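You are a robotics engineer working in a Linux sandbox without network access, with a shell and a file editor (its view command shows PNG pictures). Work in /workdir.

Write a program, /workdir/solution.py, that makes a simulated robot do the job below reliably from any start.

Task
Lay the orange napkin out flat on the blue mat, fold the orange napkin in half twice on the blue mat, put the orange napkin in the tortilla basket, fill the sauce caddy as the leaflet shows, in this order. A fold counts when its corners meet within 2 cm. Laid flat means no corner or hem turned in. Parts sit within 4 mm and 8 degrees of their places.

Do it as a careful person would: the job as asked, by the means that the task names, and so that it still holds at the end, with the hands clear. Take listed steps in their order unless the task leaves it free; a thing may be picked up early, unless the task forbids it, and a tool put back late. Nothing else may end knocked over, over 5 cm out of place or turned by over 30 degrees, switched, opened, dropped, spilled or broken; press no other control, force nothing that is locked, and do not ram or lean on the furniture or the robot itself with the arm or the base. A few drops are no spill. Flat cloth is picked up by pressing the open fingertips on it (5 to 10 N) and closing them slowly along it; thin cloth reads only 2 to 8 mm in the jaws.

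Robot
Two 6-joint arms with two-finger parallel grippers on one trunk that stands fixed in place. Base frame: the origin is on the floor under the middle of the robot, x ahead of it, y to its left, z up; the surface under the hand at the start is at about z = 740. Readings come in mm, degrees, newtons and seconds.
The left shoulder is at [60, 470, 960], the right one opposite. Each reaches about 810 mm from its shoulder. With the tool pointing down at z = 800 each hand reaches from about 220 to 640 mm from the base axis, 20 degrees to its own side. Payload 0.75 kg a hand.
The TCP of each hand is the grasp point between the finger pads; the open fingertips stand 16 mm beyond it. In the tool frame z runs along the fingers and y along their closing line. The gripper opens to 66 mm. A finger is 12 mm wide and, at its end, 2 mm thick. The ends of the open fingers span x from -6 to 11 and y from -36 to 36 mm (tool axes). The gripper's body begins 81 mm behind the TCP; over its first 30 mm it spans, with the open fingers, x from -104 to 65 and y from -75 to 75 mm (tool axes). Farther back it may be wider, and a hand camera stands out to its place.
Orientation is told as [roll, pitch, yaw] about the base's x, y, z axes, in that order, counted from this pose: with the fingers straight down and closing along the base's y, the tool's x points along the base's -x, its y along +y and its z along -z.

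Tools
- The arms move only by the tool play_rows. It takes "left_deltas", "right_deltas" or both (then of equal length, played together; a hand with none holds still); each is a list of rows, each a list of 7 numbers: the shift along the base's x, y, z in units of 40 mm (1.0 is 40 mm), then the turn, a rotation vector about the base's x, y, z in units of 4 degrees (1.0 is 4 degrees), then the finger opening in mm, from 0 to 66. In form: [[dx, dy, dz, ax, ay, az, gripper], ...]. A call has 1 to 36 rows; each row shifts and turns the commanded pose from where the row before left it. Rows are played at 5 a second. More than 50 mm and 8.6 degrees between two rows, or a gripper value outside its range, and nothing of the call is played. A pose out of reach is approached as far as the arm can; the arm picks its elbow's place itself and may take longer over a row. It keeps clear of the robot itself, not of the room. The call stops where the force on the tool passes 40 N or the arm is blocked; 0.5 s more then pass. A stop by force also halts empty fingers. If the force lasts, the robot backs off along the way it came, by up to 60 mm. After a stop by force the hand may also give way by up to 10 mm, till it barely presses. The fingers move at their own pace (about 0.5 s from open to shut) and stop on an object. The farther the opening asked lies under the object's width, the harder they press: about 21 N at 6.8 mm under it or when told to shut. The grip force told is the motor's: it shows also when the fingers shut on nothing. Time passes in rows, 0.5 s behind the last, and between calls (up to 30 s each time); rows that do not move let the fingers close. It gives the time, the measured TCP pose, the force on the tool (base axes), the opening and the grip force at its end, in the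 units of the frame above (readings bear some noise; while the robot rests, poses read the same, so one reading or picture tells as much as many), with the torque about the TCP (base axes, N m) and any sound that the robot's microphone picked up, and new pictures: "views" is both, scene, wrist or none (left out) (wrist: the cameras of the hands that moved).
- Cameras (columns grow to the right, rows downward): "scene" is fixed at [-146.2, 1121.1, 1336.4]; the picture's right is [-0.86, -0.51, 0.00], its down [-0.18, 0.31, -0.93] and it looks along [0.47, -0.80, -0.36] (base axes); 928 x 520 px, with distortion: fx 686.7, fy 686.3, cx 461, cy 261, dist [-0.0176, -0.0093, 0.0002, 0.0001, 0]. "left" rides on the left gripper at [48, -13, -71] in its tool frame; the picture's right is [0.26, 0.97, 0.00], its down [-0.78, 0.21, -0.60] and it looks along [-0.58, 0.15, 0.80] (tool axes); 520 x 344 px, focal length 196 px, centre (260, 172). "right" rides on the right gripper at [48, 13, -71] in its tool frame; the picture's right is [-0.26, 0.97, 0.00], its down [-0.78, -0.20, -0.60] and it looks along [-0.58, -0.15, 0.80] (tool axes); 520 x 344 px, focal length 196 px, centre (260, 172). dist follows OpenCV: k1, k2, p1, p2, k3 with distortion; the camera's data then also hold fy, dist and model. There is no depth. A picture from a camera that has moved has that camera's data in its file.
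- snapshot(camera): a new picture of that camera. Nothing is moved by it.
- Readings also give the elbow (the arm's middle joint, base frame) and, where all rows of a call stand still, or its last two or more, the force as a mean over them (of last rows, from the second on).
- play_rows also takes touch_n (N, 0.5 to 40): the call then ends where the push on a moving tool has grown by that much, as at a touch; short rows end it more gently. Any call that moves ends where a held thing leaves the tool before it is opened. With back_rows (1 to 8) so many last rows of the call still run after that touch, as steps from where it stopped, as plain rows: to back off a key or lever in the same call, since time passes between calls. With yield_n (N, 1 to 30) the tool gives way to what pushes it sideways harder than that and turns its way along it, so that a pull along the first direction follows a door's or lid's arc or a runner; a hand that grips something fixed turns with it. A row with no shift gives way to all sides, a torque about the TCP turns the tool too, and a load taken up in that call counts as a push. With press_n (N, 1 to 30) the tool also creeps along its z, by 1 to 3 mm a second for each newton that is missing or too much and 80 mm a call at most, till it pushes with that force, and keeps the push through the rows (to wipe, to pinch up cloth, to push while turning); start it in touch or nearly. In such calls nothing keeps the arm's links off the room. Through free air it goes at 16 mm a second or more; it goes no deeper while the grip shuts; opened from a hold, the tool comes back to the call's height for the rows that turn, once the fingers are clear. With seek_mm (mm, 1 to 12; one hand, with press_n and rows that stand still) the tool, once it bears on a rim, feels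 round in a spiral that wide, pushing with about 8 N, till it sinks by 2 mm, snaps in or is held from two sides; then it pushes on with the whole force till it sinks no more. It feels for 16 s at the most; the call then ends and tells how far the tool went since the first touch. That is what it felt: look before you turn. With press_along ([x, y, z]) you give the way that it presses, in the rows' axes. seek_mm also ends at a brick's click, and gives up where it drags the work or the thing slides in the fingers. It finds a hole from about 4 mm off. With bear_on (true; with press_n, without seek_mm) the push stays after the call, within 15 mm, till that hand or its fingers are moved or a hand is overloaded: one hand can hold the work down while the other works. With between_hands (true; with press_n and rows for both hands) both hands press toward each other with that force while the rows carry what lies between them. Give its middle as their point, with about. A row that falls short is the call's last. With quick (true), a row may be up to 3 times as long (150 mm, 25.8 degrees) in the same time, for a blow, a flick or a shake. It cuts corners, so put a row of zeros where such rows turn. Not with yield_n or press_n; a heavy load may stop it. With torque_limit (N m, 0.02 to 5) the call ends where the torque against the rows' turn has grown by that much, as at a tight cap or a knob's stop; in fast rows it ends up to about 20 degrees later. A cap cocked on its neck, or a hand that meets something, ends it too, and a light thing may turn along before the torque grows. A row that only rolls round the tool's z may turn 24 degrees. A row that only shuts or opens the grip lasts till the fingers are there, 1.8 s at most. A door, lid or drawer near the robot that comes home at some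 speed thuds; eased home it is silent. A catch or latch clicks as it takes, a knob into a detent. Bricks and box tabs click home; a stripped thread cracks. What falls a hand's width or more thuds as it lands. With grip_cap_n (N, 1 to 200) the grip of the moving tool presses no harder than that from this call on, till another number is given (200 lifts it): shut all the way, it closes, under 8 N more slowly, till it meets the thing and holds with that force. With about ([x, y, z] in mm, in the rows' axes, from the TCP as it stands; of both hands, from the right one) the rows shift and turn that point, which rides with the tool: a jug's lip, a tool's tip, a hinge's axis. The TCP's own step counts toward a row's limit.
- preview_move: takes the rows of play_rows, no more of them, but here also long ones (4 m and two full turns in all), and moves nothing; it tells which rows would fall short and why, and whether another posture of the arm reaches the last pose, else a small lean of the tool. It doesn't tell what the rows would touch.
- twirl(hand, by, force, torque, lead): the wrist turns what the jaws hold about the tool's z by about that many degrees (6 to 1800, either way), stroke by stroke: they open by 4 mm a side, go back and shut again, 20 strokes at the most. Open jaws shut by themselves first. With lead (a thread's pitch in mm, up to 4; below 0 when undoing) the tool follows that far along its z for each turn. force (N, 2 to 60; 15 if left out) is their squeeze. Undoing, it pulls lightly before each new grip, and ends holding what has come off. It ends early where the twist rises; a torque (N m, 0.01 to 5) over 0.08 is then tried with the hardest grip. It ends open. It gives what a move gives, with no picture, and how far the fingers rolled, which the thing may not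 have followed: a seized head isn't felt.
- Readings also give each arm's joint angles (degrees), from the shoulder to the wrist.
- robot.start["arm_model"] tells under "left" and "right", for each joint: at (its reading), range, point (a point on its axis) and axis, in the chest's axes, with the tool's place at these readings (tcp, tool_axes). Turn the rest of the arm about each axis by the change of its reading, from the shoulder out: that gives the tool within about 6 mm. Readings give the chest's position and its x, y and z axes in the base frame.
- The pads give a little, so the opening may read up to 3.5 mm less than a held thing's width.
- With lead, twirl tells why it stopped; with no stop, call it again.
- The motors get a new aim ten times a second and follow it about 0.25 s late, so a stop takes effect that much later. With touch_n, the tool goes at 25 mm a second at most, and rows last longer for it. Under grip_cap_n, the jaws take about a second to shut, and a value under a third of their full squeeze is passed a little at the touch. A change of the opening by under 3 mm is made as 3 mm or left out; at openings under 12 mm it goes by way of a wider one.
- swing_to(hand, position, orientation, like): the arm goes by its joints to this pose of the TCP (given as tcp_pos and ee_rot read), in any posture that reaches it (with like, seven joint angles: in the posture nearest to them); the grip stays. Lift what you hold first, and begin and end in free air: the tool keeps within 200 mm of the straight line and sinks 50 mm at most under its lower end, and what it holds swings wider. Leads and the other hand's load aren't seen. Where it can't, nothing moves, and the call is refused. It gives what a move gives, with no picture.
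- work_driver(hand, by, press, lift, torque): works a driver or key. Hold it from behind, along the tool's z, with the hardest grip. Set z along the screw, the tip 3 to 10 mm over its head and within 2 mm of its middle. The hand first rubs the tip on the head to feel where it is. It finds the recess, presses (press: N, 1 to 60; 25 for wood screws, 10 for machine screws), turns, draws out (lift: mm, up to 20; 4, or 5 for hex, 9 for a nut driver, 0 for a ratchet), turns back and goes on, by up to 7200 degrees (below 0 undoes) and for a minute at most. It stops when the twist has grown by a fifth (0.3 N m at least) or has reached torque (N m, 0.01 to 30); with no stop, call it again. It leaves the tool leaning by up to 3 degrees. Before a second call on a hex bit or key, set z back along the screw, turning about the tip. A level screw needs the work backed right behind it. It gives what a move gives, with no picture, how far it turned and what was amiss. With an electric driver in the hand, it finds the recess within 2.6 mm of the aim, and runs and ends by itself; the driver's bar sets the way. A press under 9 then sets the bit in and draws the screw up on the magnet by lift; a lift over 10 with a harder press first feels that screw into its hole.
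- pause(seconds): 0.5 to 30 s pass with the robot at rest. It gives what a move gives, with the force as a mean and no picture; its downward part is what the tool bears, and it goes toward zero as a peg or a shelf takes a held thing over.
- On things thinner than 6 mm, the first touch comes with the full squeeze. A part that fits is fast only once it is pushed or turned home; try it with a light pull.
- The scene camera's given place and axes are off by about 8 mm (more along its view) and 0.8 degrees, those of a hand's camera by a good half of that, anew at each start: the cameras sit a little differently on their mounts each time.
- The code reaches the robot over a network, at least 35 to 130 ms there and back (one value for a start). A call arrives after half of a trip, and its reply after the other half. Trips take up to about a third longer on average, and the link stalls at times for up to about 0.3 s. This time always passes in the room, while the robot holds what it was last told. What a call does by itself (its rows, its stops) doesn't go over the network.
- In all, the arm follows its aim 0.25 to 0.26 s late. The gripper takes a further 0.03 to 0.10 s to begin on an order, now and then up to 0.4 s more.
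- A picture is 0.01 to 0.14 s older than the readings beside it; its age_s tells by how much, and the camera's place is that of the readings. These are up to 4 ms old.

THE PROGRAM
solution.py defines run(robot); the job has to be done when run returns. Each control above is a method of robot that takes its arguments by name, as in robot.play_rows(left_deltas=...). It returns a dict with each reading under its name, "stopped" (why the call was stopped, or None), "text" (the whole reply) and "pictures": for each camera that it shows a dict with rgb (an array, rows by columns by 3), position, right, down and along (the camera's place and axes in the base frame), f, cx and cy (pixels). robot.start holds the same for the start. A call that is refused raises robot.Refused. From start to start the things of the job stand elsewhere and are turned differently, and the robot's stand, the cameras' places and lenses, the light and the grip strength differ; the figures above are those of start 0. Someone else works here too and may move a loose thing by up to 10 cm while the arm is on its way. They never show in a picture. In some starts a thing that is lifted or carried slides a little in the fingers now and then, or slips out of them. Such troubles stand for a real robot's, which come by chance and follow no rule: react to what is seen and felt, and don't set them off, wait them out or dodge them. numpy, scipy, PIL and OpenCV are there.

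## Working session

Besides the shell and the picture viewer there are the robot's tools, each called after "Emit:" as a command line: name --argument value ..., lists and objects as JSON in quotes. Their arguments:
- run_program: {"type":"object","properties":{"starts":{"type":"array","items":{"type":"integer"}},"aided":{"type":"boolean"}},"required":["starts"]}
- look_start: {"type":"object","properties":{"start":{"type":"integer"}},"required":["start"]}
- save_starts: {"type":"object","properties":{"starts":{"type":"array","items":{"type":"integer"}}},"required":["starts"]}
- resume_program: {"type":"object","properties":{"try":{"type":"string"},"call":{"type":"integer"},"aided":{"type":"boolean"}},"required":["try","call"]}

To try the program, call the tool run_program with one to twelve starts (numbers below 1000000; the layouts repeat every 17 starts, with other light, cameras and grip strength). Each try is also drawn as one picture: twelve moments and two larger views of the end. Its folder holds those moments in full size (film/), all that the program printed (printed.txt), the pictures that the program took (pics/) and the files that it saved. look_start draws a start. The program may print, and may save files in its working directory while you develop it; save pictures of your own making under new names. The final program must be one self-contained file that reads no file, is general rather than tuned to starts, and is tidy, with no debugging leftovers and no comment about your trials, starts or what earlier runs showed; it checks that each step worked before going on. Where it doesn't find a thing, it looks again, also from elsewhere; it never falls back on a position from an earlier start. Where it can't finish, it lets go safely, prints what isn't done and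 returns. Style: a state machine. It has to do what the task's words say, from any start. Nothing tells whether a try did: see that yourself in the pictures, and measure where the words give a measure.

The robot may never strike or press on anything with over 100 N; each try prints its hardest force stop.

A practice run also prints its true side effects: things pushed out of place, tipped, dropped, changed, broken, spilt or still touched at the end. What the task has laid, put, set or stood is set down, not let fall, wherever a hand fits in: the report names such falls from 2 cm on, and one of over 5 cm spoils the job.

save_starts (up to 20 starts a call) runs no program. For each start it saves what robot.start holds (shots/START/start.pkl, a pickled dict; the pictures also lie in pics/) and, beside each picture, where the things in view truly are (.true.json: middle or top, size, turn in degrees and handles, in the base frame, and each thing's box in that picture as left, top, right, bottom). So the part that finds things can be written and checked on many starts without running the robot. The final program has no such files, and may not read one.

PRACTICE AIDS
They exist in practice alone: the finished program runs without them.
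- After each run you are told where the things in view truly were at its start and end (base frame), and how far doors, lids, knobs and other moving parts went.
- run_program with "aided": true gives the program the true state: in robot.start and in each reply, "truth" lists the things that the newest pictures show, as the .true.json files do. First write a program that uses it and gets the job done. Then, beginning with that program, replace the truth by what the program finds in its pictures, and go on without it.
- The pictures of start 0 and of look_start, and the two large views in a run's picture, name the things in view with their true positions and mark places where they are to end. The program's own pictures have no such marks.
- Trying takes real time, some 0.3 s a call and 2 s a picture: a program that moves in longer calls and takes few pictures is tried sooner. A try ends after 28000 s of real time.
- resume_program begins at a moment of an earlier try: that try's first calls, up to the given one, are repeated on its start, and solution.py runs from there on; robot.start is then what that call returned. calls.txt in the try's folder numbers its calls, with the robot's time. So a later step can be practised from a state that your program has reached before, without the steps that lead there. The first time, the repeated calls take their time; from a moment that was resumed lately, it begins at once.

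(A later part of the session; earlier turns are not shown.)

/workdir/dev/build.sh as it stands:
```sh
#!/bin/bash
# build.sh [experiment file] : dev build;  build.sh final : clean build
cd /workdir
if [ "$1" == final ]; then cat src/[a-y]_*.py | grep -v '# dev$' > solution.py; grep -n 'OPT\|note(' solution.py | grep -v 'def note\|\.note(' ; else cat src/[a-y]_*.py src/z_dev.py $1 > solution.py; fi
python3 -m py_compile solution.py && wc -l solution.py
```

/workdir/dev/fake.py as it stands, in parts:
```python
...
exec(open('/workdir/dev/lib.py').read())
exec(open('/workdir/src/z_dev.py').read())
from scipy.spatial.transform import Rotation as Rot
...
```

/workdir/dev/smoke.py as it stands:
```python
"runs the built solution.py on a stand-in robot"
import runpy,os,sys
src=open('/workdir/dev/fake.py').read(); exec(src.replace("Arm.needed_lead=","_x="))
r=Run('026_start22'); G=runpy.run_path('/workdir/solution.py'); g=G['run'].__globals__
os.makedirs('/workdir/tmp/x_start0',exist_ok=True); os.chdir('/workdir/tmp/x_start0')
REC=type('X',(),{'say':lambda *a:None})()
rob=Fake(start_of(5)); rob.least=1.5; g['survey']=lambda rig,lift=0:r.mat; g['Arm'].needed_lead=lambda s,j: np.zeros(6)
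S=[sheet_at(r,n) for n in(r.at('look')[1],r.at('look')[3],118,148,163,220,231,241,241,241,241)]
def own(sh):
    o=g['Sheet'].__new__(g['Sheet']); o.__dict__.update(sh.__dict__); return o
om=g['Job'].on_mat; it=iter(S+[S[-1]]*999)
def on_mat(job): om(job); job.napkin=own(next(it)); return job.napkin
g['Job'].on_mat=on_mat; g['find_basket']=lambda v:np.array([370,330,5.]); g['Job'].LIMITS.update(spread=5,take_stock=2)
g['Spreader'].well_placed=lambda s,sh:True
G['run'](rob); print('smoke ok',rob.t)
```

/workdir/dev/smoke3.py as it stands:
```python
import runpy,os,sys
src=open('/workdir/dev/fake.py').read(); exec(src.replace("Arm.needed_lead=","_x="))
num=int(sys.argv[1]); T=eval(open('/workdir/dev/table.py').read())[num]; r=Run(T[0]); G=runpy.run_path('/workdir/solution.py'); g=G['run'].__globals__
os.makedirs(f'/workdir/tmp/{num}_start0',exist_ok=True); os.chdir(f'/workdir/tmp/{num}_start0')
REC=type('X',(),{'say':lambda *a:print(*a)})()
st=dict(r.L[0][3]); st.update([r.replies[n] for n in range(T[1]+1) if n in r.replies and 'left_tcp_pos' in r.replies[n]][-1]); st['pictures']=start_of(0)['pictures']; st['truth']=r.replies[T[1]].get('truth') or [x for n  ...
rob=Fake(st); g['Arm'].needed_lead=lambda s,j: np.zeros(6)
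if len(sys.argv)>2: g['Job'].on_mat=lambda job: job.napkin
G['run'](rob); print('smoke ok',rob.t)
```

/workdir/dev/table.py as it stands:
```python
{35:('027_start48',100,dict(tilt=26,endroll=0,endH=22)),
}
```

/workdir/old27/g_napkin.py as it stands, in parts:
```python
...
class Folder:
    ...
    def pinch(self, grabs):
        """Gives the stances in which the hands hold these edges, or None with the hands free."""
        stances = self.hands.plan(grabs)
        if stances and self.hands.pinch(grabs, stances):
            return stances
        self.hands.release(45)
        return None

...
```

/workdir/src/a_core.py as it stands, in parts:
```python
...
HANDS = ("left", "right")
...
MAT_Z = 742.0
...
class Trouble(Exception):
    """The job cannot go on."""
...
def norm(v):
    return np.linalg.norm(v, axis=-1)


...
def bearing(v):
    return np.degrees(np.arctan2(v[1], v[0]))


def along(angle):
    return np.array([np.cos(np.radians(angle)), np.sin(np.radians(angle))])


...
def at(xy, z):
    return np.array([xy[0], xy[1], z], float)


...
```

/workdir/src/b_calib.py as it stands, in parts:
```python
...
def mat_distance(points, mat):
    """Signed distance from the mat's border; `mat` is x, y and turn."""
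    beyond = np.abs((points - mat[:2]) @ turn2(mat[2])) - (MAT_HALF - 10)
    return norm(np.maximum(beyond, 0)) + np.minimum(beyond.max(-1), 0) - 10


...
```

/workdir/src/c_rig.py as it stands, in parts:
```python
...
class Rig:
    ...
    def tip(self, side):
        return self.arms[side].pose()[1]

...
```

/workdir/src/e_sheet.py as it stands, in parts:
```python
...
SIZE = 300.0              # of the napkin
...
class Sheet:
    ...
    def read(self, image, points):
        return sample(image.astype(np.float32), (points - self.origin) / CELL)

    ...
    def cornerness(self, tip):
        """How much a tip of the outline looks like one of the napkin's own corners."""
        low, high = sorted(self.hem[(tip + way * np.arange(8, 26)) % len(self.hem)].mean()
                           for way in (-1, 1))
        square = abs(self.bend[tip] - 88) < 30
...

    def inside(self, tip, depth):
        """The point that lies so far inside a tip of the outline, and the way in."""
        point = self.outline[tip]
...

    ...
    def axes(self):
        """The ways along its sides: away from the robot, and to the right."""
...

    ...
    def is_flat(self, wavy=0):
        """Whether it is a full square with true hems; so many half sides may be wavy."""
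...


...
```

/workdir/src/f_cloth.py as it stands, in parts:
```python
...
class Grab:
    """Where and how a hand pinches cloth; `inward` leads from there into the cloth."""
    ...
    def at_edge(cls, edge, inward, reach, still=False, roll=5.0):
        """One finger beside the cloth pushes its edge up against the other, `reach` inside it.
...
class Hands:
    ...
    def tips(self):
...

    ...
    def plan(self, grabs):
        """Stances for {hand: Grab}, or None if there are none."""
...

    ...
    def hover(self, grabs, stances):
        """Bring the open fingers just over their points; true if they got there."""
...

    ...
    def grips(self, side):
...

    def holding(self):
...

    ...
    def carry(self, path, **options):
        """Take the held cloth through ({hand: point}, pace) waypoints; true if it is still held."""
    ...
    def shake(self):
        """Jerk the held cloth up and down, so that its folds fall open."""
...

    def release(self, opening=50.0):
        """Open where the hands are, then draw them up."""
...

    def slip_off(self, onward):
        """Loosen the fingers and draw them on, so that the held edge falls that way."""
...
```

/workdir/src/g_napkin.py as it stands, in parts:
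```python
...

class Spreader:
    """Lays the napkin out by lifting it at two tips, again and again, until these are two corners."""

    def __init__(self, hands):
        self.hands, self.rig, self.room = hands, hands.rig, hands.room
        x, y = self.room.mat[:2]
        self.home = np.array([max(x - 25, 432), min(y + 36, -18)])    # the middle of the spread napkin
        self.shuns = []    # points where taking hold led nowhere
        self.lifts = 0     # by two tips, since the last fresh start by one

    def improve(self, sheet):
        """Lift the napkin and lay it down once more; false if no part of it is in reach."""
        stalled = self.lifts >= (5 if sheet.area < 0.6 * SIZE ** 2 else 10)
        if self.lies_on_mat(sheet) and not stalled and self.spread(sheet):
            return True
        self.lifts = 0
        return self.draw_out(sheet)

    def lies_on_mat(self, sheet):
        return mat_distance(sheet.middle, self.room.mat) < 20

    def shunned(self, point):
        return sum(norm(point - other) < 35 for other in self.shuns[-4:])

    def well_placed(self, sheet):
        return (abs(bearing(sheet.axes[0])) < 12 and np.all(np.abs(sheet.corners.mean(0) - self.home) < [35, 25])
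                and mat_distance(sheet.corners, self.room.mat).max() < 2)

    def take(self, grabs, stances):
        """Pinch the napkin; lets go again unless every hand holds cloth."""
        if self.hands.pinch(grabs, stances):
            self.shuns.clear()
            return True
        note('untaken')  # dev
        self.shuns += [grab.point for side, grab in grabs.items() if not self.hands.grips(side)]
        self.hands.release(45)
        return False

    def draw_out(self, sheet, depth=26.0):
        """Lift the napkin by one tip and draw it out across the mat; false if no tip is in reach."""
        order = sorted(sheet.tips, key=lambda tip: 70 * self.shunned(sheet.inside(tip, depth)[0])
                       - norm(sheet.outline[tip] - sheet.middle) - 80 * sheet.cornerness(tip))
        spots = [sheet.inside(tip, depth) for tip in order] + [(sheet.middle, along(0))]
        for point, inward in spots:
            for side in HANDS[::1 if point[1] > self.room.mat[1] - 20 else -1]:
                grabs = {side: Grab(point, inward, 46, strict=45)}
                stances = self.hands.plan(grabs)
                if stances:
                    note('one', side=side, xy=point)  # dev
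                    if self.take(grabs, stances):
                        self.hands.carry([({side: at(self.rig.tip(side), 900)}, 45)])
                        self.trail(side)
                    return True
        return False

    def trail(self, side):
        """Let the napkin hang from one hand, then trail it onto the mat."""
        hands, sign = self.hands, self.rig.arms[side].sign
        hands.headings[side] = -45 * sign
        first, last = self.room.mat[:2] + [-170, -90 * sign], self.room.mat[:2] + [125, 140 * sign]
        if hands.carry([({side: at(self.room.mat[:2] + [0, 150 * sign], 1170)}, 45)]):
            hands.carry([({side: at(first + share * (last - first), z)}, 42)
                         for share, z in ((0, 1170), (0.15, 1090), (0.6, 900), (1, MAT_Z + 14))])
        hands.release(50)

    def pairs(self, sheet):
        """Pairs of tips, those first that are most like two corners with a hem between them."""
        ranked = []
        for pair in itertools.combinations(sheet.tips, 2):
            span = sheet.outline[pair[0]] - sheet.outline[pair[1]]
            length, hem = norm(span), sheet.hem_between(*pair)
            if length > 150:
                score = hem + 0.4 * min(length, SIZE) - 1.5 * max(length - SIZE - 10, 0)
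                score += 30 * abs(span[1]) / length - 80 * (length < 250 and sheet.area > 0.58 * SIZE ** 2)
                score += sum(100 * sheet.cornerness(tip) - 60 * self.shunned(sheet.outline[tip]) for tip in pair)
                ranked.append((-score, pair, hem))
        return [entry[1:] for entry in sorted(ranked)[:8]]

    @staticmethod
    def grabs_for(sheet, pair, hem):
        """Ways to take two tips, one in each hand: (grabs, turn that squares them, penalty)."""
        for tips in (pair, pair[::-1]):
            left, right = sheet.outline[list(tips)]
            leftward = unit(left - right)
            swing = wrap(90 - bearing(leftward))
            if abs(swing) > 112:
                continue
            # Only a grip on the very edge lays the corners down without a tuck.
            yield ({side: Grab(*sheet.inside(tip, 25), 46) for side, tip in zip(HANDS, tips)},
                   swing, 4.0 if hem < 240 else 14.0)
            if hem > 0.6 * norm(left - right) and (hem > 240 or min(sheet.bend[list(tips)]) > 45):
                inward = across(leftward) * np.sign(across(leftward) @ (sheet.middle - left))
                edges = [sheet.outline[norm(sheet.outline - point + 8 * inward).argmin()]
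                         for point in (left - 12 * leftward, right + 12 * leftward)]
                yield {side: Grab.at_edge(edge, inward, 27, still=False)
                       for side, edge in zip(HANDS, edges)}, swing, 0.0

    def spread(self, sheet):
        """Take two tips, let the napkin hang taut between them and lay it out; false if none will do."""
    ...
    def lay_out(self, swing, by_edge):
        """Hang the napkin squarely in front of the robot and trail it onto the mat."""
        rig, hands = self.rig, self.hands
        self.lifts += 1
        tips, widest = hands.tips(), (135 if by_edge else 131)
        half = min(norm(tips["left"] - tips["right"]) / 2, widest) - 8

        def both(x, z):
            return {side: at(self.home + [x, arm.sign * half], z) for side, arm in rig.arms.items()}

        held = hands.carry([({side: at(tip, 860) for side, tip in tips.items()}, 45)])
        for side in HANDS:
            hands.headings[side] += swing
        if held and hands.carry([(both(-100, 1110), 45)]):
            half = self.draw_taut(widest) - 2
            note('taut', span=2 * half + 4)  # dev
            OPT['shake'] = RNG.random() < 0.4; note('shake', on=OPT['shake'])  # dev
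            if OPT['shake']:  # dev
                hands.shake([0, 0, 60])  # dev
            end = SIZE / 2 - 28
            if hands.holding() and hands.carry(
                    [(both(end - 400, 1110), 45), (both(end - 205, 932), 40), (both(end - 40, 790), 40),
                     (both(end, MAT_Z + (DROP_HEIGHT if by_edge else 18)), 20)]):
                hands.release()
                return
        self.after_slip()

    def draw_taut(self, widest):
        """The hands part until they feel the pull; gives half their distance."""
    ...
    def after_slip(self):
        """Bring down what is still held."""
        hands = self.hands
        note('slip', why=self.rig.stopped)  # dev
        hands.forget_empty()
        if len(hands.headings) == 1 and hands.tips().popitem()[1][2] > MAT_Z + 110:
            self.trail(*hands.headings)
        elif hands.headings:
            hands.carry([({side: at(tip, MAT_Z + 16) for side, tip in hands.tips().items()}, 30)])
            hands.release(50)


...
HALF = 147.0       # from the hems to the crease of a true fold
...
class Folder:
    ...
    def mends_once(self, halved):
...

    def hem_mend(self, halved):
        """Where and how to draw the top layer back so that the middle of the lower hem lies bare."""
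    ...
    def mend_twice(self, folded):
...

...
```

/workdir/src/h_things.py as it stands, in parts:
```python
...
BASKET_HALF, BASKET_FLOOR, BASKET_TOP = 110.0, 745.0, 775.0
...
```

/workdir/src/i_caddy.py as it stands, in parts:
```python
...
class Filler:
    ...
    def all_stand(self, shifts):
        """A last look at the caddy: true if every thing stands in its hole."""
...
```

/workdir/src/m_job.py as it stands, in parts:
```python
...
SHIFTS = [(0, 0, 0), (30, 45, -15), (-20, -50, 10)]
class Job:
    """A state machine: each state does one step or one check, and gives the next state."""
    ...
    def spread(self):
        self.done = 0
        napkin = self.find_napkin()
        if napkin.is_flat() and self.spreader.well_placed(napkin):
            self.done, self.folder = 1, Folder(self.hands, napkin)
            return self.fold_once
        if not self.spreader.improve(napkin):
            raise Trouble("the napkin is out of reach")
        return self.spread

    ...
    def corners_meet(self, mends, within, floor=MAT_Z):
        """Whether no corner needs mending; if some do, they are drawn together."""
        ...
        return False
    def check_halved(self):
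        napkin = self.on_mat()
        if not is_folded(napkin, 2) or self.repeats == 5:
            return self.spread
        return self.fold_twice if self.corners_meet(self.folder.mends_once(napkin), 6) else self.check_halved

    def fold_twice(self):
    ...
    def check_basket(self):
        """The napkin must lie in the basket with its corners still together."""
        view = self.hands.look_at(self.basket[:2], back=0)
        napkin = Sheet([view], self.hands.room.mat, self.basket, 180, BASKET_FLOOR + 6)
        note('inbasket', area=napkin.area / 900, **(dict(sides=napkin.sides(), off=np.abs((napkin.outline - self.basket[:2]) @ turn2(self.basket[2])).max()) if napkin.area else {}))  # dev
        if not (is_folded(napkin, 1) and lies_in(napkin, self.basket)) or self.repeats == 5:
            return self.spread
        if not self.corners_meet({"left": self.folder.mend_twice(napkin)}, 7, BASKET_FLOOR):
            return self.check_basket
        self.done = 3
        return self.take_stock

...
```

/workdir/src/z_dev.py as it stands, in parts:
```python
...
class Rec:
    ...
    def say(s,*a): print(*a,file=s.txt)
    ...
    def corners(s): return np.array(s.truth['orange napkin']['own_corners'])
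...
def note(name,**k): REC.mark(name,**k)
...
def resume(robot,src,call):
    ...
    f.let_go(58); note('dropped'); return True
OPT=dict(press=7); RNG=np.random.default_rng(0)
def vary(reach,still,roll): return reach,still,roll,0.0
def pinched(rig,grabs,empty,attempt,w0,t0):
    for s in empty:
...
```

```bash
cd /workdir; cat src/a_core.py
```

```text
"""Spread and fold the napkin, lay it in the basket, then fill the sauce caddy.

Lengths are in mm and angles in degrees. All poses are true poses in the base
frame: each arm first calibrates itself on the mat and on its own fingers.
"""
import functools
import itertools
import re

import cv2
import numpy as np
from scipy.ndimage import (gaussian_filter, gaussian_filter1d, map_coordinates, maximum_filter,
                           maximum_filter1d, median_filter)
from scipy.optimize import least_squares

HANDS = ("left", "right")
UP = np.array([0.0, 0.0, 1.0])
TABLE_Z = 740.0
MAT_Z = 742.0
MAT_HALF = np.array([190.0, 200.0])
OPEN = 66.0
TIP = np.array([3.5, 0.0, 16.0])    # middle between the fingertips, tool frame
WRIST_REACH = 592.0                 # from the shoulder to the wrist, with a margin
HAND_LENGTH = 200.0                 # from the wrist to the TCP
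LEAST_RISE = 12.5                   # of the upper arm over the level
LINK_LENGTH = 305.0                 # upper arm and forearm

# Balls (x, y, z in the tool frame, radius) that cover the hand's body and one shut finger.
BODY = np.array([[-3, y, -96, 21] for y in np.linspace(-56, 56, 6)]
                + [[x, y, z, radius] for y in (-12, 12) for x, z, radius in
                   ((48, -78, 17), (25, -88, 13), (-38, -122, 20), (-64, -116, 22), (-88, -104, 21))]
                + [[0, 0, -130, 38], [0, 0, -168, 42]])
FINGER = np.array([[3, 2, 11, 5], [3, 4, -3, 8], [2, 7, -19, 13], [12, 11, -44, 15], [-12, 11, -44, 15],
                   [-2, 20, -70, 22]])

# Outline of the two open fingers in the left camera's view (tool frame):
# inner edge, tip, outer edge. The right camera sees its mirror image.
FINGERS = np.array([
    [[-14.6, -35.3, -46.7], [-1.4, -32.9, 16.1], [9.0, -32.9, 16.1], [21.2, -50.8, -36.7]],
    [[-14.8, 33.1, -46.7], [-1.4, 32.9, 16.0], [8.8, 32.9, 16.1], [18.0, 43.6, -22.0]]])


class Trouble(Exception):
    """The job cannot go on."""


# ---------------------------------------------------------------- geometry

def unit(v):
    return np.asarray(v, float) / (np.linalg.norm(v) + 1e-9)


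def norm(v):
    return np.linalg.norm(v, axis=-1)


def wrap(angle, period=360.0):
    return (angle + period / 2) % period - period / 2


def bearing(v):
    return np.degrees(np.arctan2(v[1], v[0]))


def along(angle):
    return np.array([np.cos(np.radians(angle)), np.sin(np.radians(angle))])


def across(v):
    """The plane vector turned by a quarter turn to the left."""
    return np.array([-v[1], v[0]])


def at(xy, z):
    return np.array([xy[0], xy[1], z], float)


def turn(rotvec):
    return cv2.Rodrigues(np.radians(np.asarray(rotvec, float)))[0]


def turn_of(matrix):
    return np.degrees(cv2.Rodrigues(np.asarray(matrix, float))[0].ravel())


def turn2(angle):
    return turn([0, 0, angle])[:2, :2]


def tool(heading, tilt=0.0, roll=0.0):
    """Tool axes: the camera looks towards `heading`, the fingers lean that way by `tilt`."""
    return turn([0, 0, heading]) @ turn([0, -tilt, 0]) @ turn([roll, 0, 0]) @ np.diag([-1.0, 1, -1])


def sample(image, pixels):
    return map_coordinates(image, [pixels[..., 1], pixels[..., 0]], order=1, mode="nearest")


class View:
    """A picture with the pose of its camera."""

    def __init__(self, picture, axes, position):
        self.rgb, self.axes, self.position = picture["rgb"], axes, position
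        self.focal = picture["f"]
        self.centre = np.array([picture["cx"], picture["cy"]]) - 0.5
        self.fingers = []

    def free(self):
        """The part of the picture that the fingers do not hide."""
        free = np.ones(self.rgb.shape[:2], np.uint8)
        for root, inner, outer, back in self.fingers:
            outline = [inner + 6 * (root - inner), inner, outer, outer + 9 * (back - outer)]
            cv2.fillPoly(free, [np.int32(outline)], 0)
        return cv2.erode(free, np.ones((7, 7)))

    def project(self, points):
        local = (np.asarray(points) - self.position) @ self.axes
        return local[..., :2] / np.maximum(local[..., 2:], 1.0) * self.focal + self.centre

    def rays(self, pixels):
        flat = (np.asarray(pixels, float) - self.centre) / self.focal
        return np.concatenate([flat, np.ones(flat.shape[:-1] + (1,))], -1) @ self.axes.T

    def on_plane(self, pixels, z):
        rays = self.rays(pixels)
        depth = (z - self.position[2]) / np.minimum(rays[..., 2:], -0.02)
        return self.position[:2] + depth * rays[..., :2]

    def shows(self, pixels, margin=0):
        size = np.array(self.rgb.shape[1::-1])
        return np.all((pixels >= margin) & (pixels <= size - 1 - margin), axis=-1)

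    def sees(self, pixels):
        return self.shows(pixels, 1) & (sample(self.free, pixels) > 0)


# ---------------------------------------------------------------- one arm

class Arm:
    """Kinematics of one arm, and the errors that lie between its readings and the truth."""

    JOINTS = [0, 1, 3, 4, 5, 6]
    # Spread of: six joint offsets, base shift, camera turn and camera shift on the hand.
    SPREAD = np.array([1.3, 0.6, 0.6, 3, 2, 3] + [5.0] * 3 + [0.45] * 3 + [4.5] * 3)
    # How far friction holds each joint back, and how far it sags under the wrist and the tool.
    PLAY = np.array([0.28, -0.12, 0.4, 0.07, 0.07, 0.29])
    SAG = np.array([[0, 0.49, 1.14, 0, 0, 0], [0, 1.0, -0.28, 1.95, 1.39, 0]])

    def __init__(self, side, start):
        model = start["arm_model"][side]
        chest = np.array(start["chest position"])
        self.side = side
        self.sign = 1 if side == "left" else -1
        self.zero = np.array(model["at"])[self.JOINTS]
        self.limits = np.array(model["range"])[self.JOINTS]
        self.joint_axes = [unit(a) for a in np.array(model["axis"])[self.JOINTS]]
        self.joint_points = np.array(model["point"])[self.JOINTS] + chest
        self.shoulder = self.joint_points[1]
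        u, _, v = np.linalg.svd(np.array(model["tool_axes"]).T)
        self.zero_pose = u @ v, np.array(model["tcp"]) + chest
        self.roll_sign = np.sign(self.joint_axes[5] @ self.zero_pose[0][:, 2])
        self.errors = np.zeros(15)
        self.grip = OPEN
        self.note(start)
        self.ways = np.zeros(6)                 # the way that each joint last turned
        self.lead = self.needed_lead(self.joints)    # from the tool to its command

    def note(self, reply):
        roll, pitch, yaw = reply[self.side + "_ee_rot"]
        self.read_axes = tool(yaw, -pitch, roll)
        self.read_tcp = np.array(reply[self.side + "_tcp_pos"])
        self.joints = np.array(reply[self.side + "_joint angles"])[self.JOINTS]
        self.width = reply[self.side + "_gripper_width"]
        self.force = np.array(reply[self.side + "_force"])

    def forward(self, joints):
        """Tool axes, TCP and Jacobian."""
        rot, shift, axes, points = np.eye(3), np.zeros(3), [], []
        for axis, point, angle in zip(self.joint_axes, self.joint_points, joints - self.zero):
            axes.append(rot @ axis)
            points.append(rot @ point + shift)
            step = turn(axes[-1] * angle)
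            rot, shift = step @ rot, step @ (shift - points[-1]) + points[-1]
        tcp = rot @ self.zero_pose[1] + shift
        jacobian = np.vstack([np.transpose(axes), np.radians(np.cross(axes, tcp - points).T)])
        return rot @ self.zero_pose[0], tcp, jacobian

    def solve(self, axes, tcp, joints):
        """Joint angles for a pose, going on from the given ones."""
        for _ in range(25):
            now_axes, now_tcp, jacobian = self.forward(joints)
            miss = np.r_[turn_of(axes @ now_axes.T), tcp - now_tcp]
            if norm(miss) < 0.05:
                break
            joints = joints + self.joint_step(jacobian, miss)
            joints[2] = max(joints[2], 12)
        return joints

    @staticmethod
    def joint_step(jacobian, motion):
        step = np.linalg.solve(jacobian.T @ jacobian + 0.003 * np.eye(6), jacobian.T @ motion)
        return step * min(1.0, 20 / (np.abs(step).max() + 1e-9))

    def needed_lead(self, joints):
        """The turn and shift by which the command must lead the tool against sag and friction."""
        axes, _, jacobian = self.forward(joints)
        hand = np.radians(np.cross(jacobian[:3].T, HAND_LENGTH * axes[:, 2])[:, 2])
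        levers = np.array([jacobian[5] - hand, jacobian[5]]) / 10
        play = self.PLAY + [0, abs(levers[0, 1]), 0, 0, 0, 0]
        return jacobian @ ((self.SAG * levers).sum(0) + self.ways * play)

    def leading(self, rows, press):
        """The rows to command so that the soft arm follows the given ones."""
        joints, led = self.joints, []
        strain = (self.lead - self.needed_lead(joints)) * bool(press)
        for row in rows:
            motion = np.r_[4 * np.array(row[3:6]), 40 * np.array(row[:3])]
            step = self.joint_step(self.forward(joints)[2], motion)
            joints = joints + step
            joints[2] = max(joints[2], 12)
            self.ways = np.clip(self.ways + 14 * step * (np.abs(step) > 0.02), -1, 1)
            self.lead[:3] = turn(motion[:3]) @ self.lead[:3]
            extra = self.needed_lead(joints) + strain - self.lead
            for share in (1, 0.5, 0.25, 0):
                whole = motion + share * extra
                if norm(whole[:3]) < 8.55 and norm(whole[3:]) < 49.8:
                    break
            self.lead = self.lead + share * extra
            led.append([*whole[3:] / 40, *whole[:3] / 4, row[6]])
        return np.array(led)

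    def follow(self, reply, rows, press):
        """Take in the reply to these rows; a press leaves the command behind and below the tool."""
        axes, tcp = self.read_axes, self.read_tcp
        self.note(reply)
        self.grip = float(rows[-1][6])
        if "now the measured one" in reply["text"]:
            self.lead = np.zeros(6)
        elif press:
            asked = np.sum(rows, 0)
            self.lead[:3] += 4 * asked[3:6] - turn_of(self.read_axes @ axes.T)
            self.lead[3:5] += 40 * asked[:2] - (self.read_tcp - tcp)[:2]
            reach = norm((self.read_tcp - self.shoulder)[:2]) / 1000
            self.lead[5] = self.needed_lead(self.joints)[5] - 4.5 * reach ** 2 * (press + 1.5)
        else:
            self.lead = self.needed_lead(self.joints)

    def correction(self, joints, errors):
        """The rigid motion that takes the hand as it is read to the hand as it is."""
        read_axes, read_tcp, _ = self.forward(joints)
        axes, tcp, _ = self.forward(joints + errors[:6])
        rot = axes @ read_axes.T
        return rot, tcp + errors[6:9] - rot @ read_tcp

    def pose(self):
        """True tool axes and the true place of the fingertips."""
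        rot, shift = self.correction(self.joints, self.errors)
        axes = rot @ self.read_axes
        return axes, rot @ self.read_tcp + shift + axes @ TIP

    def reading_for(self, axes, tip, joints):
        """The axes, TCP and joint angles that are read when the fingertips truly stand so."""
        offsets = self.errors[:6]
        joints = self.solve(axes, tip - axes @ TIP - self.errors[6:9], joints + offsets) - offsets
        if abs(wrap(joints[3])) > 130:
            joints[3:] = joints[3] + 180, -joints[4], joints[5] + 180
        joints[3], joints[5] = wrap(joints[3]), np.clip(wrap(joints[5]), -166, 166)
        return self.forward(joints)[:2] + (joints,)

    def overreach(self, axes, tip):
        """By about how much the wrist lies too far or too low for the arm; at most 0 if in reach."""
        span = tip - axes @ TIP - HAND_LENGTH * axes[:, 2] - self.shoulder
        length = norm(span)
        rise = np.arcsin(span[2] / length) + np.arccos(min(length / (2 * LINK_LENGTH), 1))
        return max(length - WRIST_REACH, 3 * (LEAST_RISE - np.degrees(rise)))

    def outward(self, point):
        return bearing(np.asarray(point)[:2] - self.shoulder[:2])

    def leaned(self, tip, axes, least=0.0):
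        """These tool axes, leaning away from the shoulder as far as it takes to reach the point."""
        sideways = at(-across(along(self.outward(tip))), 0)
        best = np.inf, axes
        for lean in np.arange(least, 70, 1.5):
            leaning = turn(lean * sideways) @ axes
            beyond = self.overreach(leaning, tip)
            if beyond <= 0:
                return leaning
            best = min(best, (beyond + lean / 20, leaning), key=lambda entry: entry[0])
        return best[1]

    def balls(self, axes, tip, opening=OPEN):
        """Centres and radii of balls that cover the hand and the forearm."""
        hand = np.vstack([BODY, FINGER + [0, opening / 2, 0, 0],
                          FINGER * [1, -1, 1, 1] - [0, opening / 2, 0, 0]])
        tcp = tip - axes @ TIP
        wrist = tcp - HAND_LENGTH * axes[:, 2]
        span = wrist - self.shoulder
        rise = np.sqrt(max(LINK_LENGTH ** 2 - span @ span / 4, 0))
        elbow = wrist - span / 2 + rise * unit(np.cross(np.cross(span, UP), span))
        forearm = np.linspace(wrist, elbow, 8)
        return np.vstack([tcp + hand[:, :3] @ axes.T, forearm]), np.r_[hand[:, 3], [40.0] * 8]

    def raw(self, picture):
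        """A picture of this hand's camera together with the arm's readings."""
        return dict(picture, joints=self.joints, tool=self.read_axes, tcp=self.read_tcp,
                    width=self.width)

    def mounted(self, raw, errors):
        """The view in the tool frame."""
        axes = raw["tool"].T @ np.column_stack([raw["right"], raw["down"], raw["along"]])
        position = raw["tool"].T @ (raw["position"] - raw["tcp"])
        return View(raw, turn(errors[9:12]) @ axes, position + errors[12:15])

    def view(self, raw, errors=None):
        """The view in the base frame."""
        errors = self.errors if errors is None else errors
        local = self.mounted(raw, errors)
        rot, shift = self.correction(raw["joints"], errors)
        position = rot @ (raw["tcp"] + raw["tool"] @ local.position) + shift
        view = View(raw, rot @ raw["tool"] @ local.axes, position)
        view.fingers = local.project(self.fingers(raw["width"]))
        return view

    def fingers(self, opening=OPEN):
        inward = np.array([[[0, 1, 0]], [[0, -1, 0]]]) * (OPEN - opening) / 2
        return (FINGERS + inward) * [1, self.sign, 1]
```

```bash
cd /workdir; python3 - <<'EOF'
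import re
p='src/g_napkin.py'; s=open(p).read()
a=s.index('class Spreader:'); b=s.index('    def pairs(self, sheet):')
s=s[:a]+'''class Spreader:
    """Lays the napkin out by lifting it at two tips, again and again, until these are two corners."""

    def __init__(self, hands):
        self.hands, self.rig, self.room = hands, hands.rig, hands.room
        x, y = self.room.mat[:2]
        self.home = np.array([max(x - 25, 432), min(y + 36, -18)])    # the middle of the spread napkin
        self.shuns = []     # points where taking hold led nowhere
        self.let_go = []    # points where the fingers last left the napkin
        self.shares = []    # how much of it showed before each lift by two tips, since the last by one
        self.stalls = 0     # how many of these lifts in a row gained nothing

    def improve(self, sheet):
        """Lift the napkin and lay it down once more; false if no part of it is in reach."""
        share = sheet.area / SIZE ** 2
        self.stalls = self.stalls + 1 if share < min(0.6, max(self.shares, default=0) + 0.05) else 0
        self.shuns += self.let_go * bool(self.stalls)
        self.shares.append(share)
        if self.lies_on_mat(sheet) and self.stalls < 3 and len(self.shares) < 12 and self.spread(sheet):
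            return True
        self.shares = []
        return self.draw_out(sheet)

    def lies_on_mat(self, sheet):
        return mat_distance(sheet.middle, self.room.mat) < 20

    def is_ready(self, sheet):
        """Whether it lies flat on the mat, within reach; a wave that comes back each time is let be."""
        return (sheet.is_flat(wavy=int(sum(share > 0.9 for share in self.shares) >= 2))
                and abs(bearing(sheet.axes[0])) < 18 and np.abs(sheet.middle - self.home).max() < 45
                and mat_distance(sheet.corners, self.room.mat).max() < 2)

    def merit(self, sheet, tip):
        """How well worth taking a tip is. What trailed farthest behind the hands is mostly a corner."""
        behind = norm(sheet.outline - np.mean(self.let_go or [sheet.middle], 0))
        trailed = bool(self.let_go) and behind[tip] > max(behind.max() - 15, 280 - 40 * len(self.let_go))
        shunned = sum(norm(sheet.outline[tip] - other) < 45 for other in self.shuns[-4:])
        return max(sheet.cornerness(tip), 0.9 * (trailed and sheet.area < 0.6 * SIZE ** 2)) - 0.6 * shunned

    def take(self, grabs, stances):
        """Pinch the napkin; lets go again unless every hand holds cloth."""
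        self.let_go = []
        if self.hands.hover(grabs, stances) and self.hands.pinch(grabs, stances):
            self.shuns.clear()
            return True
        note('untaken')  # dev
        self.shuns += [grab.point for side, grab in grabs.items() if not self.hands.grips(side)]
        self.hands.release(45)
        return False

    def draw_out(self, sheet, depth=26.0):
        """Lift the napkin by one tip and draw it out across the mat; false if no tip is in reach."""
        order = sorted(sheet.tips, key=lambda tip: -norm(sheet.outline[tip] - sheet.middle)
                       - 100 * self.merit(sheet, tip))
        spots = [sheet.inside(tip, depth) for tip in order] + [(sheet.middle, along(0))]
        for point, inward in spots:
            for side in HANDS[::1 if point[1] > self.room.mat[1] - 20 else -1]:
                grabs = {side: Grab(point, inward, 46, strict=45)}
                stances = self.hands.plan(grabs)
                if stances:
                    note('one', side=side, xy=point)  # dev
                    if self.take(grabs, stances):
                        self.hands.carry([({side: at(self.rig.tip(side), 900)}, 45)])
                        self.trail(side)
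                    return True
        return False

    def trail(self, side):
        """Let the napkin hang from one hand, then trail it onto the mat."""
        hands, sign = self.hands, self.rig.arms[side].sign
        hands.headings[side] = -45 * sign
        first, last = self.room.mat[:2] + [-170, -90 * sign], self.room.mat[:2] + [125, 140 * sign]
        if hands.carry([({side: at(self.room.mat[:2] + [0, 150 * sign], 1170)}, 45)]):
            hands.carry([({side: at(first + share * (last - first), z)}, 42)
                         for share, z in ((0, 1170), (0.15, 1090), (0.6, 900), (1, MAT_Z + 14))])
            self.let_go = [last]
        hands.release()

'''+s[b:]
s=s.replace("score += sum(100 * sheet.cornerness(tip) - 60 * self.shunned(sheet.outline[tip]) for tip in pair)","score += sum(100 * self.merit(sheet, tip) for tip in pair)")
s=s.replace('''yield {side: Grab.at_edge(edge, inward, 27, still=False)
                       for side, edge in zip(HANDS, edges)}, swing, 0.0''','''yield {side: Grab.at_edge(edge, inward, 27) for side, edge in zip(HANDS, edges)}, swing, 0.0''')
s=s.replace('''        rig, hands = self.rig, self.hands
        self.lifts += 1
''','''        rig, hands = self.rig, self.hands
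''')
a=s.index("            OPT['shake'] = RNG"); b=s.index("        self.after_slip()\n\n    def draw_taut")
s=s[:a]+'''            if self.shares[-1] < 0.45:
                hands.shake()
            end = SIZE / 2 - 36
            if hands.holding() and hands.carry(
                    [(both(end - 392, 1110), 45), (both(end - 200, 932), 40), (both(end - 40, 790), 40),
                     (both(end, MAT_Z + 18), 20)]):
                self.let_go = [tip[:2] + [15, 0] for tip in hands.tips().values()]
                hands.slip_off(along(0))
                return
'''+s[b:]
s=s.replace('''            hands.carry([({side: at(tip, MAT_Z + 16) for side, tip in hands.tips().items()}, 30)])
            hands.release(50)''','''            hands.carry([({side: at(tip, MAT_Z + 16) for side, tip in hands.tips().items()}, 30)])
            hands.release()''')
open(p,'w').write(s)

p='src/m_job.py'; s=open(p).read()
s=s.replace("if napkin.is_flat() and self.spreader.well_placed(napkin):","if self.spreader.is_ready(napkin):")
s=s.replace('''        return self.fold_twice if self.corners_meet(self.folder.mends_once(napkin), 6) else self.check_halved
''','''        if (self.corners_meet(self.folder.mends_once(napkin), 6)
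                and self.corners_meet({"left": self.folder.hem_mend(napkin)}, 4.5)):
            return self.fold_twice
        return self.check_halved
''')
s=s.replace('''        if not self.corners_meet({"left": self.folder.mend_twice(napkin)}, 7, BASKET_FLOOR):
            return self.check_basket
''','''        self.folder.mend_twice(napkin)  # dev
''')
open(p,'w').write(s)
p='src/z_dev.py'; s=open(p).read()
s=s.replace("OPT=dict(press=7); RNG","OPT={}; RNG").replace("def vary(reach,still,roll): return reach,still,roll,0.0\n","")
open(p,'w').write(s)
EOF
grep -n DROP_HEIGHT old27/* | head -3; cat dev/fake.py | head -60; cat dev/ev.py
```

```text
old27/f_cloth.py:6:DROP_HEIGHT = 26.0   # a pinched hem that is let go from this height unrolls and falls flat
old27/g_napkin.py:141:                     (both(end, MAT_Z + (DROP_HEIGHT if by_edge else 18)), 20)]):
old27/g_napkin.py:195:        self.hands.set_down(DROP_HEIGHT, 60)
"a kinematic stand-in that only checks that the code runs"
exec(open('/workdir/dev/lib.py').read())
exec(open('/workdir/src/z_dev.py').read())
from scipy.spatial.transform import Rotation as Rot
class Fake:
    class Refused(Exception): pass
    def __init__(s,st):
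        s.start=st; s.r={k:v for k,v in st.items() if k!='pictures'}; s.a={h:Arm(h,st) for h in HANDS}; s.t=0; s.pics=st['pictures']; s.least=1.5
    def play_rows(s,**k):
        n=0
        for h in HANDS:
            if h+'_deltas' not in k: continue
            a=s.a[h]; R,p,q=a.read_axes,a.read_tcp,a.joints; rows=k[h+'_deltas']; assert 1<=len(rows)<=36 and n in(0,len(rows)); n=len(rows)
            for row in rows:
                f=3 if k.get('quick') else 1
                assert norm(row[:3])*40<=50*f and norm(row[3:6])*4<=8.6*f and 0<=row[6]<=66,row
                p=p+40*np.array(row[:3]); R=turn(4*np.array(row[3:6]))@R; q=a.solve(R,p,q)
                if norm(a.forward(q)[1]-p)>3 or (q<a.limits[:,0]).any() or (q>a.limits[:,1]).any(): REC.say('   unreachable',h,p,q)
            J=np.zeros(7); J[Arm.JOINTS]=q
            s.r.update({h+'_tcp_pos':p,h+'_ee_rot':Rot.from_matrix(R@np.diag([-1.,1,-1])).as_euler('xyz',degrees=True),h+'_joint angles':J,h+'_gripper_width':max(row[6],s.least),h+'_finger_force':21}); a.note(s.r)
        s.t+=n*.2+.5; return dict(s.r,t=round(s.t,1),stopped=None,text='',pictures={})
    def snapshot(s,camera): return dict(pictures={camera:dict(s.pics[camera],rgb=s.pics[camera]['rgb'])},text='')
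Arm.needed_lead=lambda s,j: np.zeros(6)
def fake(num,mat):
    os.makedirs('/workdir/tmp/x_start0',exist_ok=True); os.chdir('/workdir/tmp/x_start0')
    robot=Rec(Fake(start_of(num%17))); job=Job(robot); job.hands=Hands(job.rig,Room(job.rig.arms,mat)); job.spreader,job.filler=Spreader(job.hands),Filler(job.hands)
    T=truth(num)
    for k,t in T.items():
        if 'bottle' in k or 'shaker' in k: job.hands.room.posts[k]=[[*t['centre'][:2],18,t['foot_top_z'][1]]]
    job.basket=np.array([370,330,5.]); job.hands.room.posts['basket']=basket_posts(job.basket)
    job.hands.room.leaflet=(mat[:2]+[200,-300],along(90))
    globals()['JOB']=job; job.st='x'
    return job
def sheet_at(r,n,**k):
    V=[r.view(*x) for x in r.raws if n-1<=x[0]<=n and x[1] in HANDS]; return Sheet(V,r.mat,r.mat)
"compact event list of runs: ev.py PREFIX starts"
import sys,re
for s in sys.argv[2:]:
    out=[]
    for l in open(f'/workdir/runs/{sys.argv[1]}_start{s}/dev.txt'):
        if not l.startswith('=='): continue
        w=l.split(); k=dict(x.split('=',1) for x in w[2:] if '=' in x); n=w[1]
        if n=='state': st=k['to']; call=k['n']; t=k['t']
        if n=='state' and st not in('spread','check_halved','check_folded','fill','calibrate','look_around','take_stock','stand_up'): out.append(f"\n  {st}#{call}")
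        if n in('look','inbasket'):
            P=re.search(r'P\[(.*?)\]',l); P=P.group(1).split(',') if P else ['?']*6
            out.append(('\n  ' if st=='spread' and out and len(''.join(out).split('\n')[-1])>150 else '')+f"[{call}:{float(k['area']):.0f}"+({'check_halved':f' h{P[1]}','check_folded':f' q{P[5]}','check_basket':f' b{P[5]}'}.get(st,''))+']')
        if n=='pinch': out.append(k['s']+k['k']+('+' if eval(k['w'].replace('np.float64',''))[2]>0.4 else '-'))
        if n=='two': out.append('hem%.0f'%float(k['hem']))
        if n=='taut': out.append('T%.0f'%float(k['span']))
        if n=='shake' and k['on']=='True': out.append('sh')
        if n in('slip','lost','untaken','blocked','one'): out.append(n.upper())
        if n=='mid2': out.append('behind%s,w%s'%(k['behind'],k['w']))
        if n=='nudged': out.append('N'+''.join(k.values()).replace('.0',''))
    print('---',s,' '.join(out))
```

```bash
cd /workdir; sed -i "s/g\['Spreader'\].well_placed=lambda s,sh:True/g['Spreader'].is_ready=lambda s,sh:sh.is_flat()/" dev/smoke.py
sed -i "s/if n=='mid2': .*/if n=='mid2': out.append('bare%s%%,w%s'%(k['bare'],k['w']))\n        if n=='bare': out.append('strip'+k['mm'])\n        if n=='aim': out.append('aim'+k['s']+k['off'])\n        if n=='landed': out.append('L')/" dev/ev.py
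cat > dev/f3.py <<'EOF'
def redirect(job,name):
    if REC.t>OPT['until'] and name not in('check_basket','check_folded','check_halved'): raise Trouble('time')
    if OPT['caddy']:
        if name=='spread': return 'take_stock'
        if name=='take_stock' and job.visits[name]>=6 or name=='check_caddy':
            print('caddy',REC.t,job.filler.waiting,job.filler.all_stand(SHIFTS)); OPT['caddy']=False; return 'spread'
        return name
    if name=='take_stock':
        print('BASKET',job.visits['spread'],REC.t,REC.state().split(' ',1)[-1])
        if not OPT.get('whole'): raise Trouble('enough')
    if name in('fold_once','fold_twice','put_away'): print(name,job.visits['spread'],REC.t,REC.state().split(' ',1)[-1])
    return name
def run(robot):
    robot=Rec(robot); v=robot.num
    OPT.update(caddy=False,until=480)
    job=Job(robot)
    try: return job.run()
    except Exception: robot.say(traceback.format_exc()); print('CRASH',traceback.format_exc()[-300:])
EOF
cat > dev/g4.py <<'EOF'
TABLE=eval(open('/workdir/dev/table.py').read())
def redirect(job,name):
    if name in OPT['stop']: raise Trouble('enough: '+name)
    if name in('fold_once','fold_twice','put_away'): print(name,REC.t,REC.state().split(' ',1)[-1] if REC.truth else '')
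    return name
def run(robot):
    num=int(re.search(r'/(\d+)_start',os.getcwd()).group(1)); src,call,k=TABLE[num]
    job,state=resume(robot,src,call); globals()['JOB']=job; OPT.update(stop=('spread','take_stock')); OPT.update(k)
    job.spreader=Spreader(job.hands); job.visits=dict.fromkeys(Job.LIMITS,0); job.give_up=lambda t: print(t,REC.t,REC.state())
    if job.folder and not hasattr(job.folder,'home'): job.folder.home=np.array([max(job.hands.room.mat[0] - 175, 295) + HALF / 2, -34]); job.folder.misses=0
    Job.give_up=lambda s,t: print(t,REC.t,REC.state()); del job.give_up
    OPT['from']=getattr(job,k['at']) if 'at' in k else state
    job.run()
EOF
echo "{36:('027_start48',100,dict()),
}" > dev/table.py
dev/build.sh dev/f3.py && timeout 500 python3 dev/smoke.py 2>&1 | tail -15; grep -c . tmp/x_start0/dev.txt; grep '== state\|unreach\|gap' tmp/x_start0/dev.txt | cut -c1-100 | head -40
```

```text
2592 solution.py
fold_once 4 97.8 
fold_twice 4 131.9 
put_away 4 165.4 
Stopped: too many tries at 'spread'. Not done: lay the napkin out flat; fold the napkin in half twice; put the napkin in the basket; fill the sauce caddy.
smoke ok 233.80000000000007
200
== state to=calibrate n=0 t=0 
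== state to=look_around n=0 t=0 
== state to=spread n=12 t=16.4 
   !! gap arms 13 room 128
== state to=spread n=27 t=47.7 
== state to=spread n=38 t=71.8 
== state to=spread n=51 t=95.1 
== state to=fold_once n=54 t=97.8 
== state to=check_halved n=68 t=119.2 
== state to=check_halved n=76 t=129.4 
== state to=fold_twice n=79 t=131.9 
== state to=check_folded n=96 t=161.3 
   !! gap arms 13 room 66
== state to=put_away n=99 t=165.4 
== state to=check_basket n=108 t=186.9 
== state to=spread n=110 t=189.0 
   !! gap arms 0 room 92
== state to=spread n=125 t=229.1 
```

```bash
cd /workdir; dev/build.sh dev/g4.py && timeout 500 python3 dev/smoke3.py 36 x 2>&1 | tail -5 | cut -c1-200
```

```text
2587 solution.py
fold_twice 0 P[3,7,289,291,295,297] o0.5
enough: spread 28.8 C[[285,-164,759],[283,-166,743],[263,130,743],[268,125,745]] P[3,7,289,291,295,297] o0.5
smoke ok 28.799999999999997
```

Emit:
resume_program --try "027_start48" --call 100 --aided true

```text
start 48: the program ran to its end; ended at 300 s after 81 calls; force stops 0; side effects: none; picture: runs/036_start48/film.png
truly, at the start (base frame, mm): orange napkin middle [622.0, 322.0, 756.0], its own corners [[569.0, 413.0, 745.0], [580.0, 281.0, 742.0], [669.0, 308.0, 773.0], [667.0, 412.0, 741.0]], 31% lying open; blue mat top [435.0, -25.0, 742.0], turned -90.0 degrees; tortilla basket top [397.0, 309.0, 745.0], turned -87.0 degrees; sauce caddy middle [605.0, -408.0, 770.0], turned -80.0 degrees; red sauce bottle middle [401.0, -324.0, 801.0], turned 94.0 degrees; green sauce bottle middle [449.0, -409.0, 801.0], turned -45.0 degrees; yellow sauce bottle middle [478.0, -518.0, 801.0], turned 147.0 degrees; salt shaker middle [392.0, -569.0, 774.0], turned 9.0 degrees; pepper shaker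 middle [386.0, -476.0, 774.0], turned -60.0 degrees; chili shaker middle [346.0, -308.0, 774.0], turned -84.0 degrees; tortilla basket middle [397.0, 309.0, 757.0], turned -87.0 degrees; sauce caddy leaflet middle [802.0, -230.0, 873.0], turned -90.0 degrees
truly, at the end (base frame, mm): orange napkin middle [392.0, 296.0, 748.0], its own corners [[313.0, 235.0, 758.0], [323.0, 221.0, 746.0], [330.0, 219.0, 749.0], [328.0, 230.0, 746.0]], 27% lying open; blue mat top [435.0, -25.0, 742.0], turned -90.0 degrees; tortilla basket top [397.0, 309.0, 745.0], turned -87.0 degrees; sauce caddy middle [605.0, -408.0, 770.0], turned -80.0 degrees; red sauce bottle middle [401.0, -324.0, 801.0], turned 94.0 degrees; green sauce bottle middle [449.0, -409.0, 801.0], turned -45.0 degrees; yellow sauce bottle middle [478.0, -518.0, 801.0], turned 147.0 degrees; salt shaker middle [392.0, -569.0, 774.0], turned 9.0 degrees; pepper shaker middle [386.0, -476.0, 774.0], turned -60.0 degrees; chili shaker middle [346.0, -308.0, 774.0], turned -84.0 degrees; tortilla basket middle [397.0, 309.0, 757.0], turned -87.0 degrees
fold_twice 0 P[3,7,289,291,295,297] o0.5
put_away 272.9 P[11,12,14,21,24,28] o0.27
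enough: take_stock 299.8 C[[313,235,758],[323,221,746],[330,219,749],[328,230,746]] P[7,10,11,16,17,23] o0.27
```

```bash
cd /workdir; grep '==\|!!\|miss' runs/036_start48/dev.txt | cut -c1-220
```

```text
== cal mat=[442.6,-24.5,-0.1] 
== state to=fold_twice n=0 t=0 
   miss {'l': [0.9, -0.7, 13.6]}
   miss {'l': [0.9, -0.7, 13.6]}
   miss {'l': [0.9, -0.7, 13.6]}
   miss {'l': [0.9, -0.7, 13.6]}
== aim s=l off=-1.0 deep=-0.1 
== aim s=r off=-2.5 deep=0.0 
   miss {'l': [0.9, 0.3, 26.4], 'r': [-1.0, 3.0, 4.6]}
   miss {'l': [0.9, 0.3, 26.4], 'r': [-1.0, 3.0, 4.6]}
   miss {'l': [0.9, 0.3, 26.4], 'r': [-1.0, 3.0, 4.6]}
   miss {'l': [0.9, 0.3, 26.4], 'r': [-1.0, 3.0, 4.6]}
== landed l=[-1.7,-0.4] r=[2.6,-1.5] 
   miss {'l': [0.0, 1.3, 15.9]}
   miss {'l': [0.0, 1.3, 15.9]}
   miss {'l': [0.0, 1.3, 15.9]}
   miss {'l': [0.0, 1.3, 15.9]}
== landed l=[-3.7,-2.6] r=[-5.6,0.6] 
   miss {'l': [4.6, 0.8, 12.7], 'r': [6.6, 1.3, 18.0]}
   miss {'l': [4.6, 0.8, 12.7], 'r': [6.6, 1.3, 18.0]}
   miss {'l': [4.3, 0.7, 23.8], 'r': [2.7, 1.9, 12.6]}
   miss {'l': [4.3, 0.7, 23.8], 'r': [2.7, 1.9, 12.6]}
   miss {'l': [4.3, 0.7, 23.8], 'r': [2.7, 1.9, 12.6]}
   miss {'l': [4.3, 0.7, 23.8], 'r': [2.7, 1.9, 12.6]}
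== tuck  
== pinch s=l k=N n=0 op=44 roll=0 F=8.0 w=(0.0,0.0,0.0) rl=0.1 
== pinch s=r k=N n=0 op=44 roll=0 F=8.0 w=(5.4,2.4,1.6) rl=-0.7 
   miss {'l': [0.0, -4.4, 3.8]}
== landed l=[-1.2,0.8] 
== tuck  
== pinch s=l k=N n=1 op=50 roll=0 F=8.0 w=(3.0,2.7,2.7) rl=-0.4 
   miss {'r': [-1.3, -1.7, -5.8]}
== mid2 bare=100.0 w=2.7 
   miss {'l': [-5.1, -4.2, 0.7]}
== state to=check_folded n=43 t=235.5 
== look st=check_folded area=25.3 sides=[153.7,148.3,150.6,148.5] blunt=[5.3,5.2,4.4,6.0] hem=[1.0,1.0,1.0,1.0,1.0,1.0,0.0,0.0] C[[296,-127,758],[295,-128,743],[296,-122,743],[301,-111,743]] P[1,5,6,12,17,18] o0.26
== miss s=r short=[13.5,0.0] over=[0.0,5.3] 
   miss {'r': [-1.9, 1.7, -7.8]}
== nudged r=[-11.0,5.0] 
== state to=check_folded n=55 t=256.2 
== look st=check_folded area=25.6 sides=[151.0,152.5,150.8,151.0] blunt=[3.5,8.1,6.3,5.9] hem=[1.0,1.0,0.9,1.0,0.7,0.9,0.0,1.0] C[[278,-116,756],[288,-123,743],[296,-122,745],[301,-111,743]] P[8,12,12,18,19,24] o0.27
== miss s=r short=[9.1,4.5] over=[0.0,-0.1] 
   miss {'r': [-0.9, 0.8, -7.7]}
== nudged r=[-6.0,-4.0] 
== state to=check_folded n=65 t=270.1 
== look st=check_folded area=26.2 sides=[151.0,155.6,152.5,152.1] blunt=[4.6,6.8,8.0,5.3] hem=[1.0,1.0,1.0,1.0,0.0,0.4,0.0,0.6] C[[273,-116,753],[285,-124,743],[296,-122,744],[301,-111,743]] P[11,12,14,21,24,28] o0.27
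== miss s=r short=[7.5,3.0] over=[0.0,0.0] 
== state to=put_away n=68 t=272.9 
== basket at=[402.0,310.0,3.0] 
   miss {'l': [-1.3, -3.2, 4.2]}
== pinch s=l k=S n=0 op=59 roll=5 F=8.0 w=(3.0,2.7,2.7) rl=5.4 
== taken  
== state to=check_basket n=79 t=297.6 
== inbasket area=26.5 sides=[157.7,156.6,155.0,149.0] off=93.6 C[[313,235,758],[323,221,746],[330,219,749],[328,230,746]] P[7,10,11,16,17,23] o0.27
== miss s=r short=[8.5,11.4] over=[0.0,13.4] 
```

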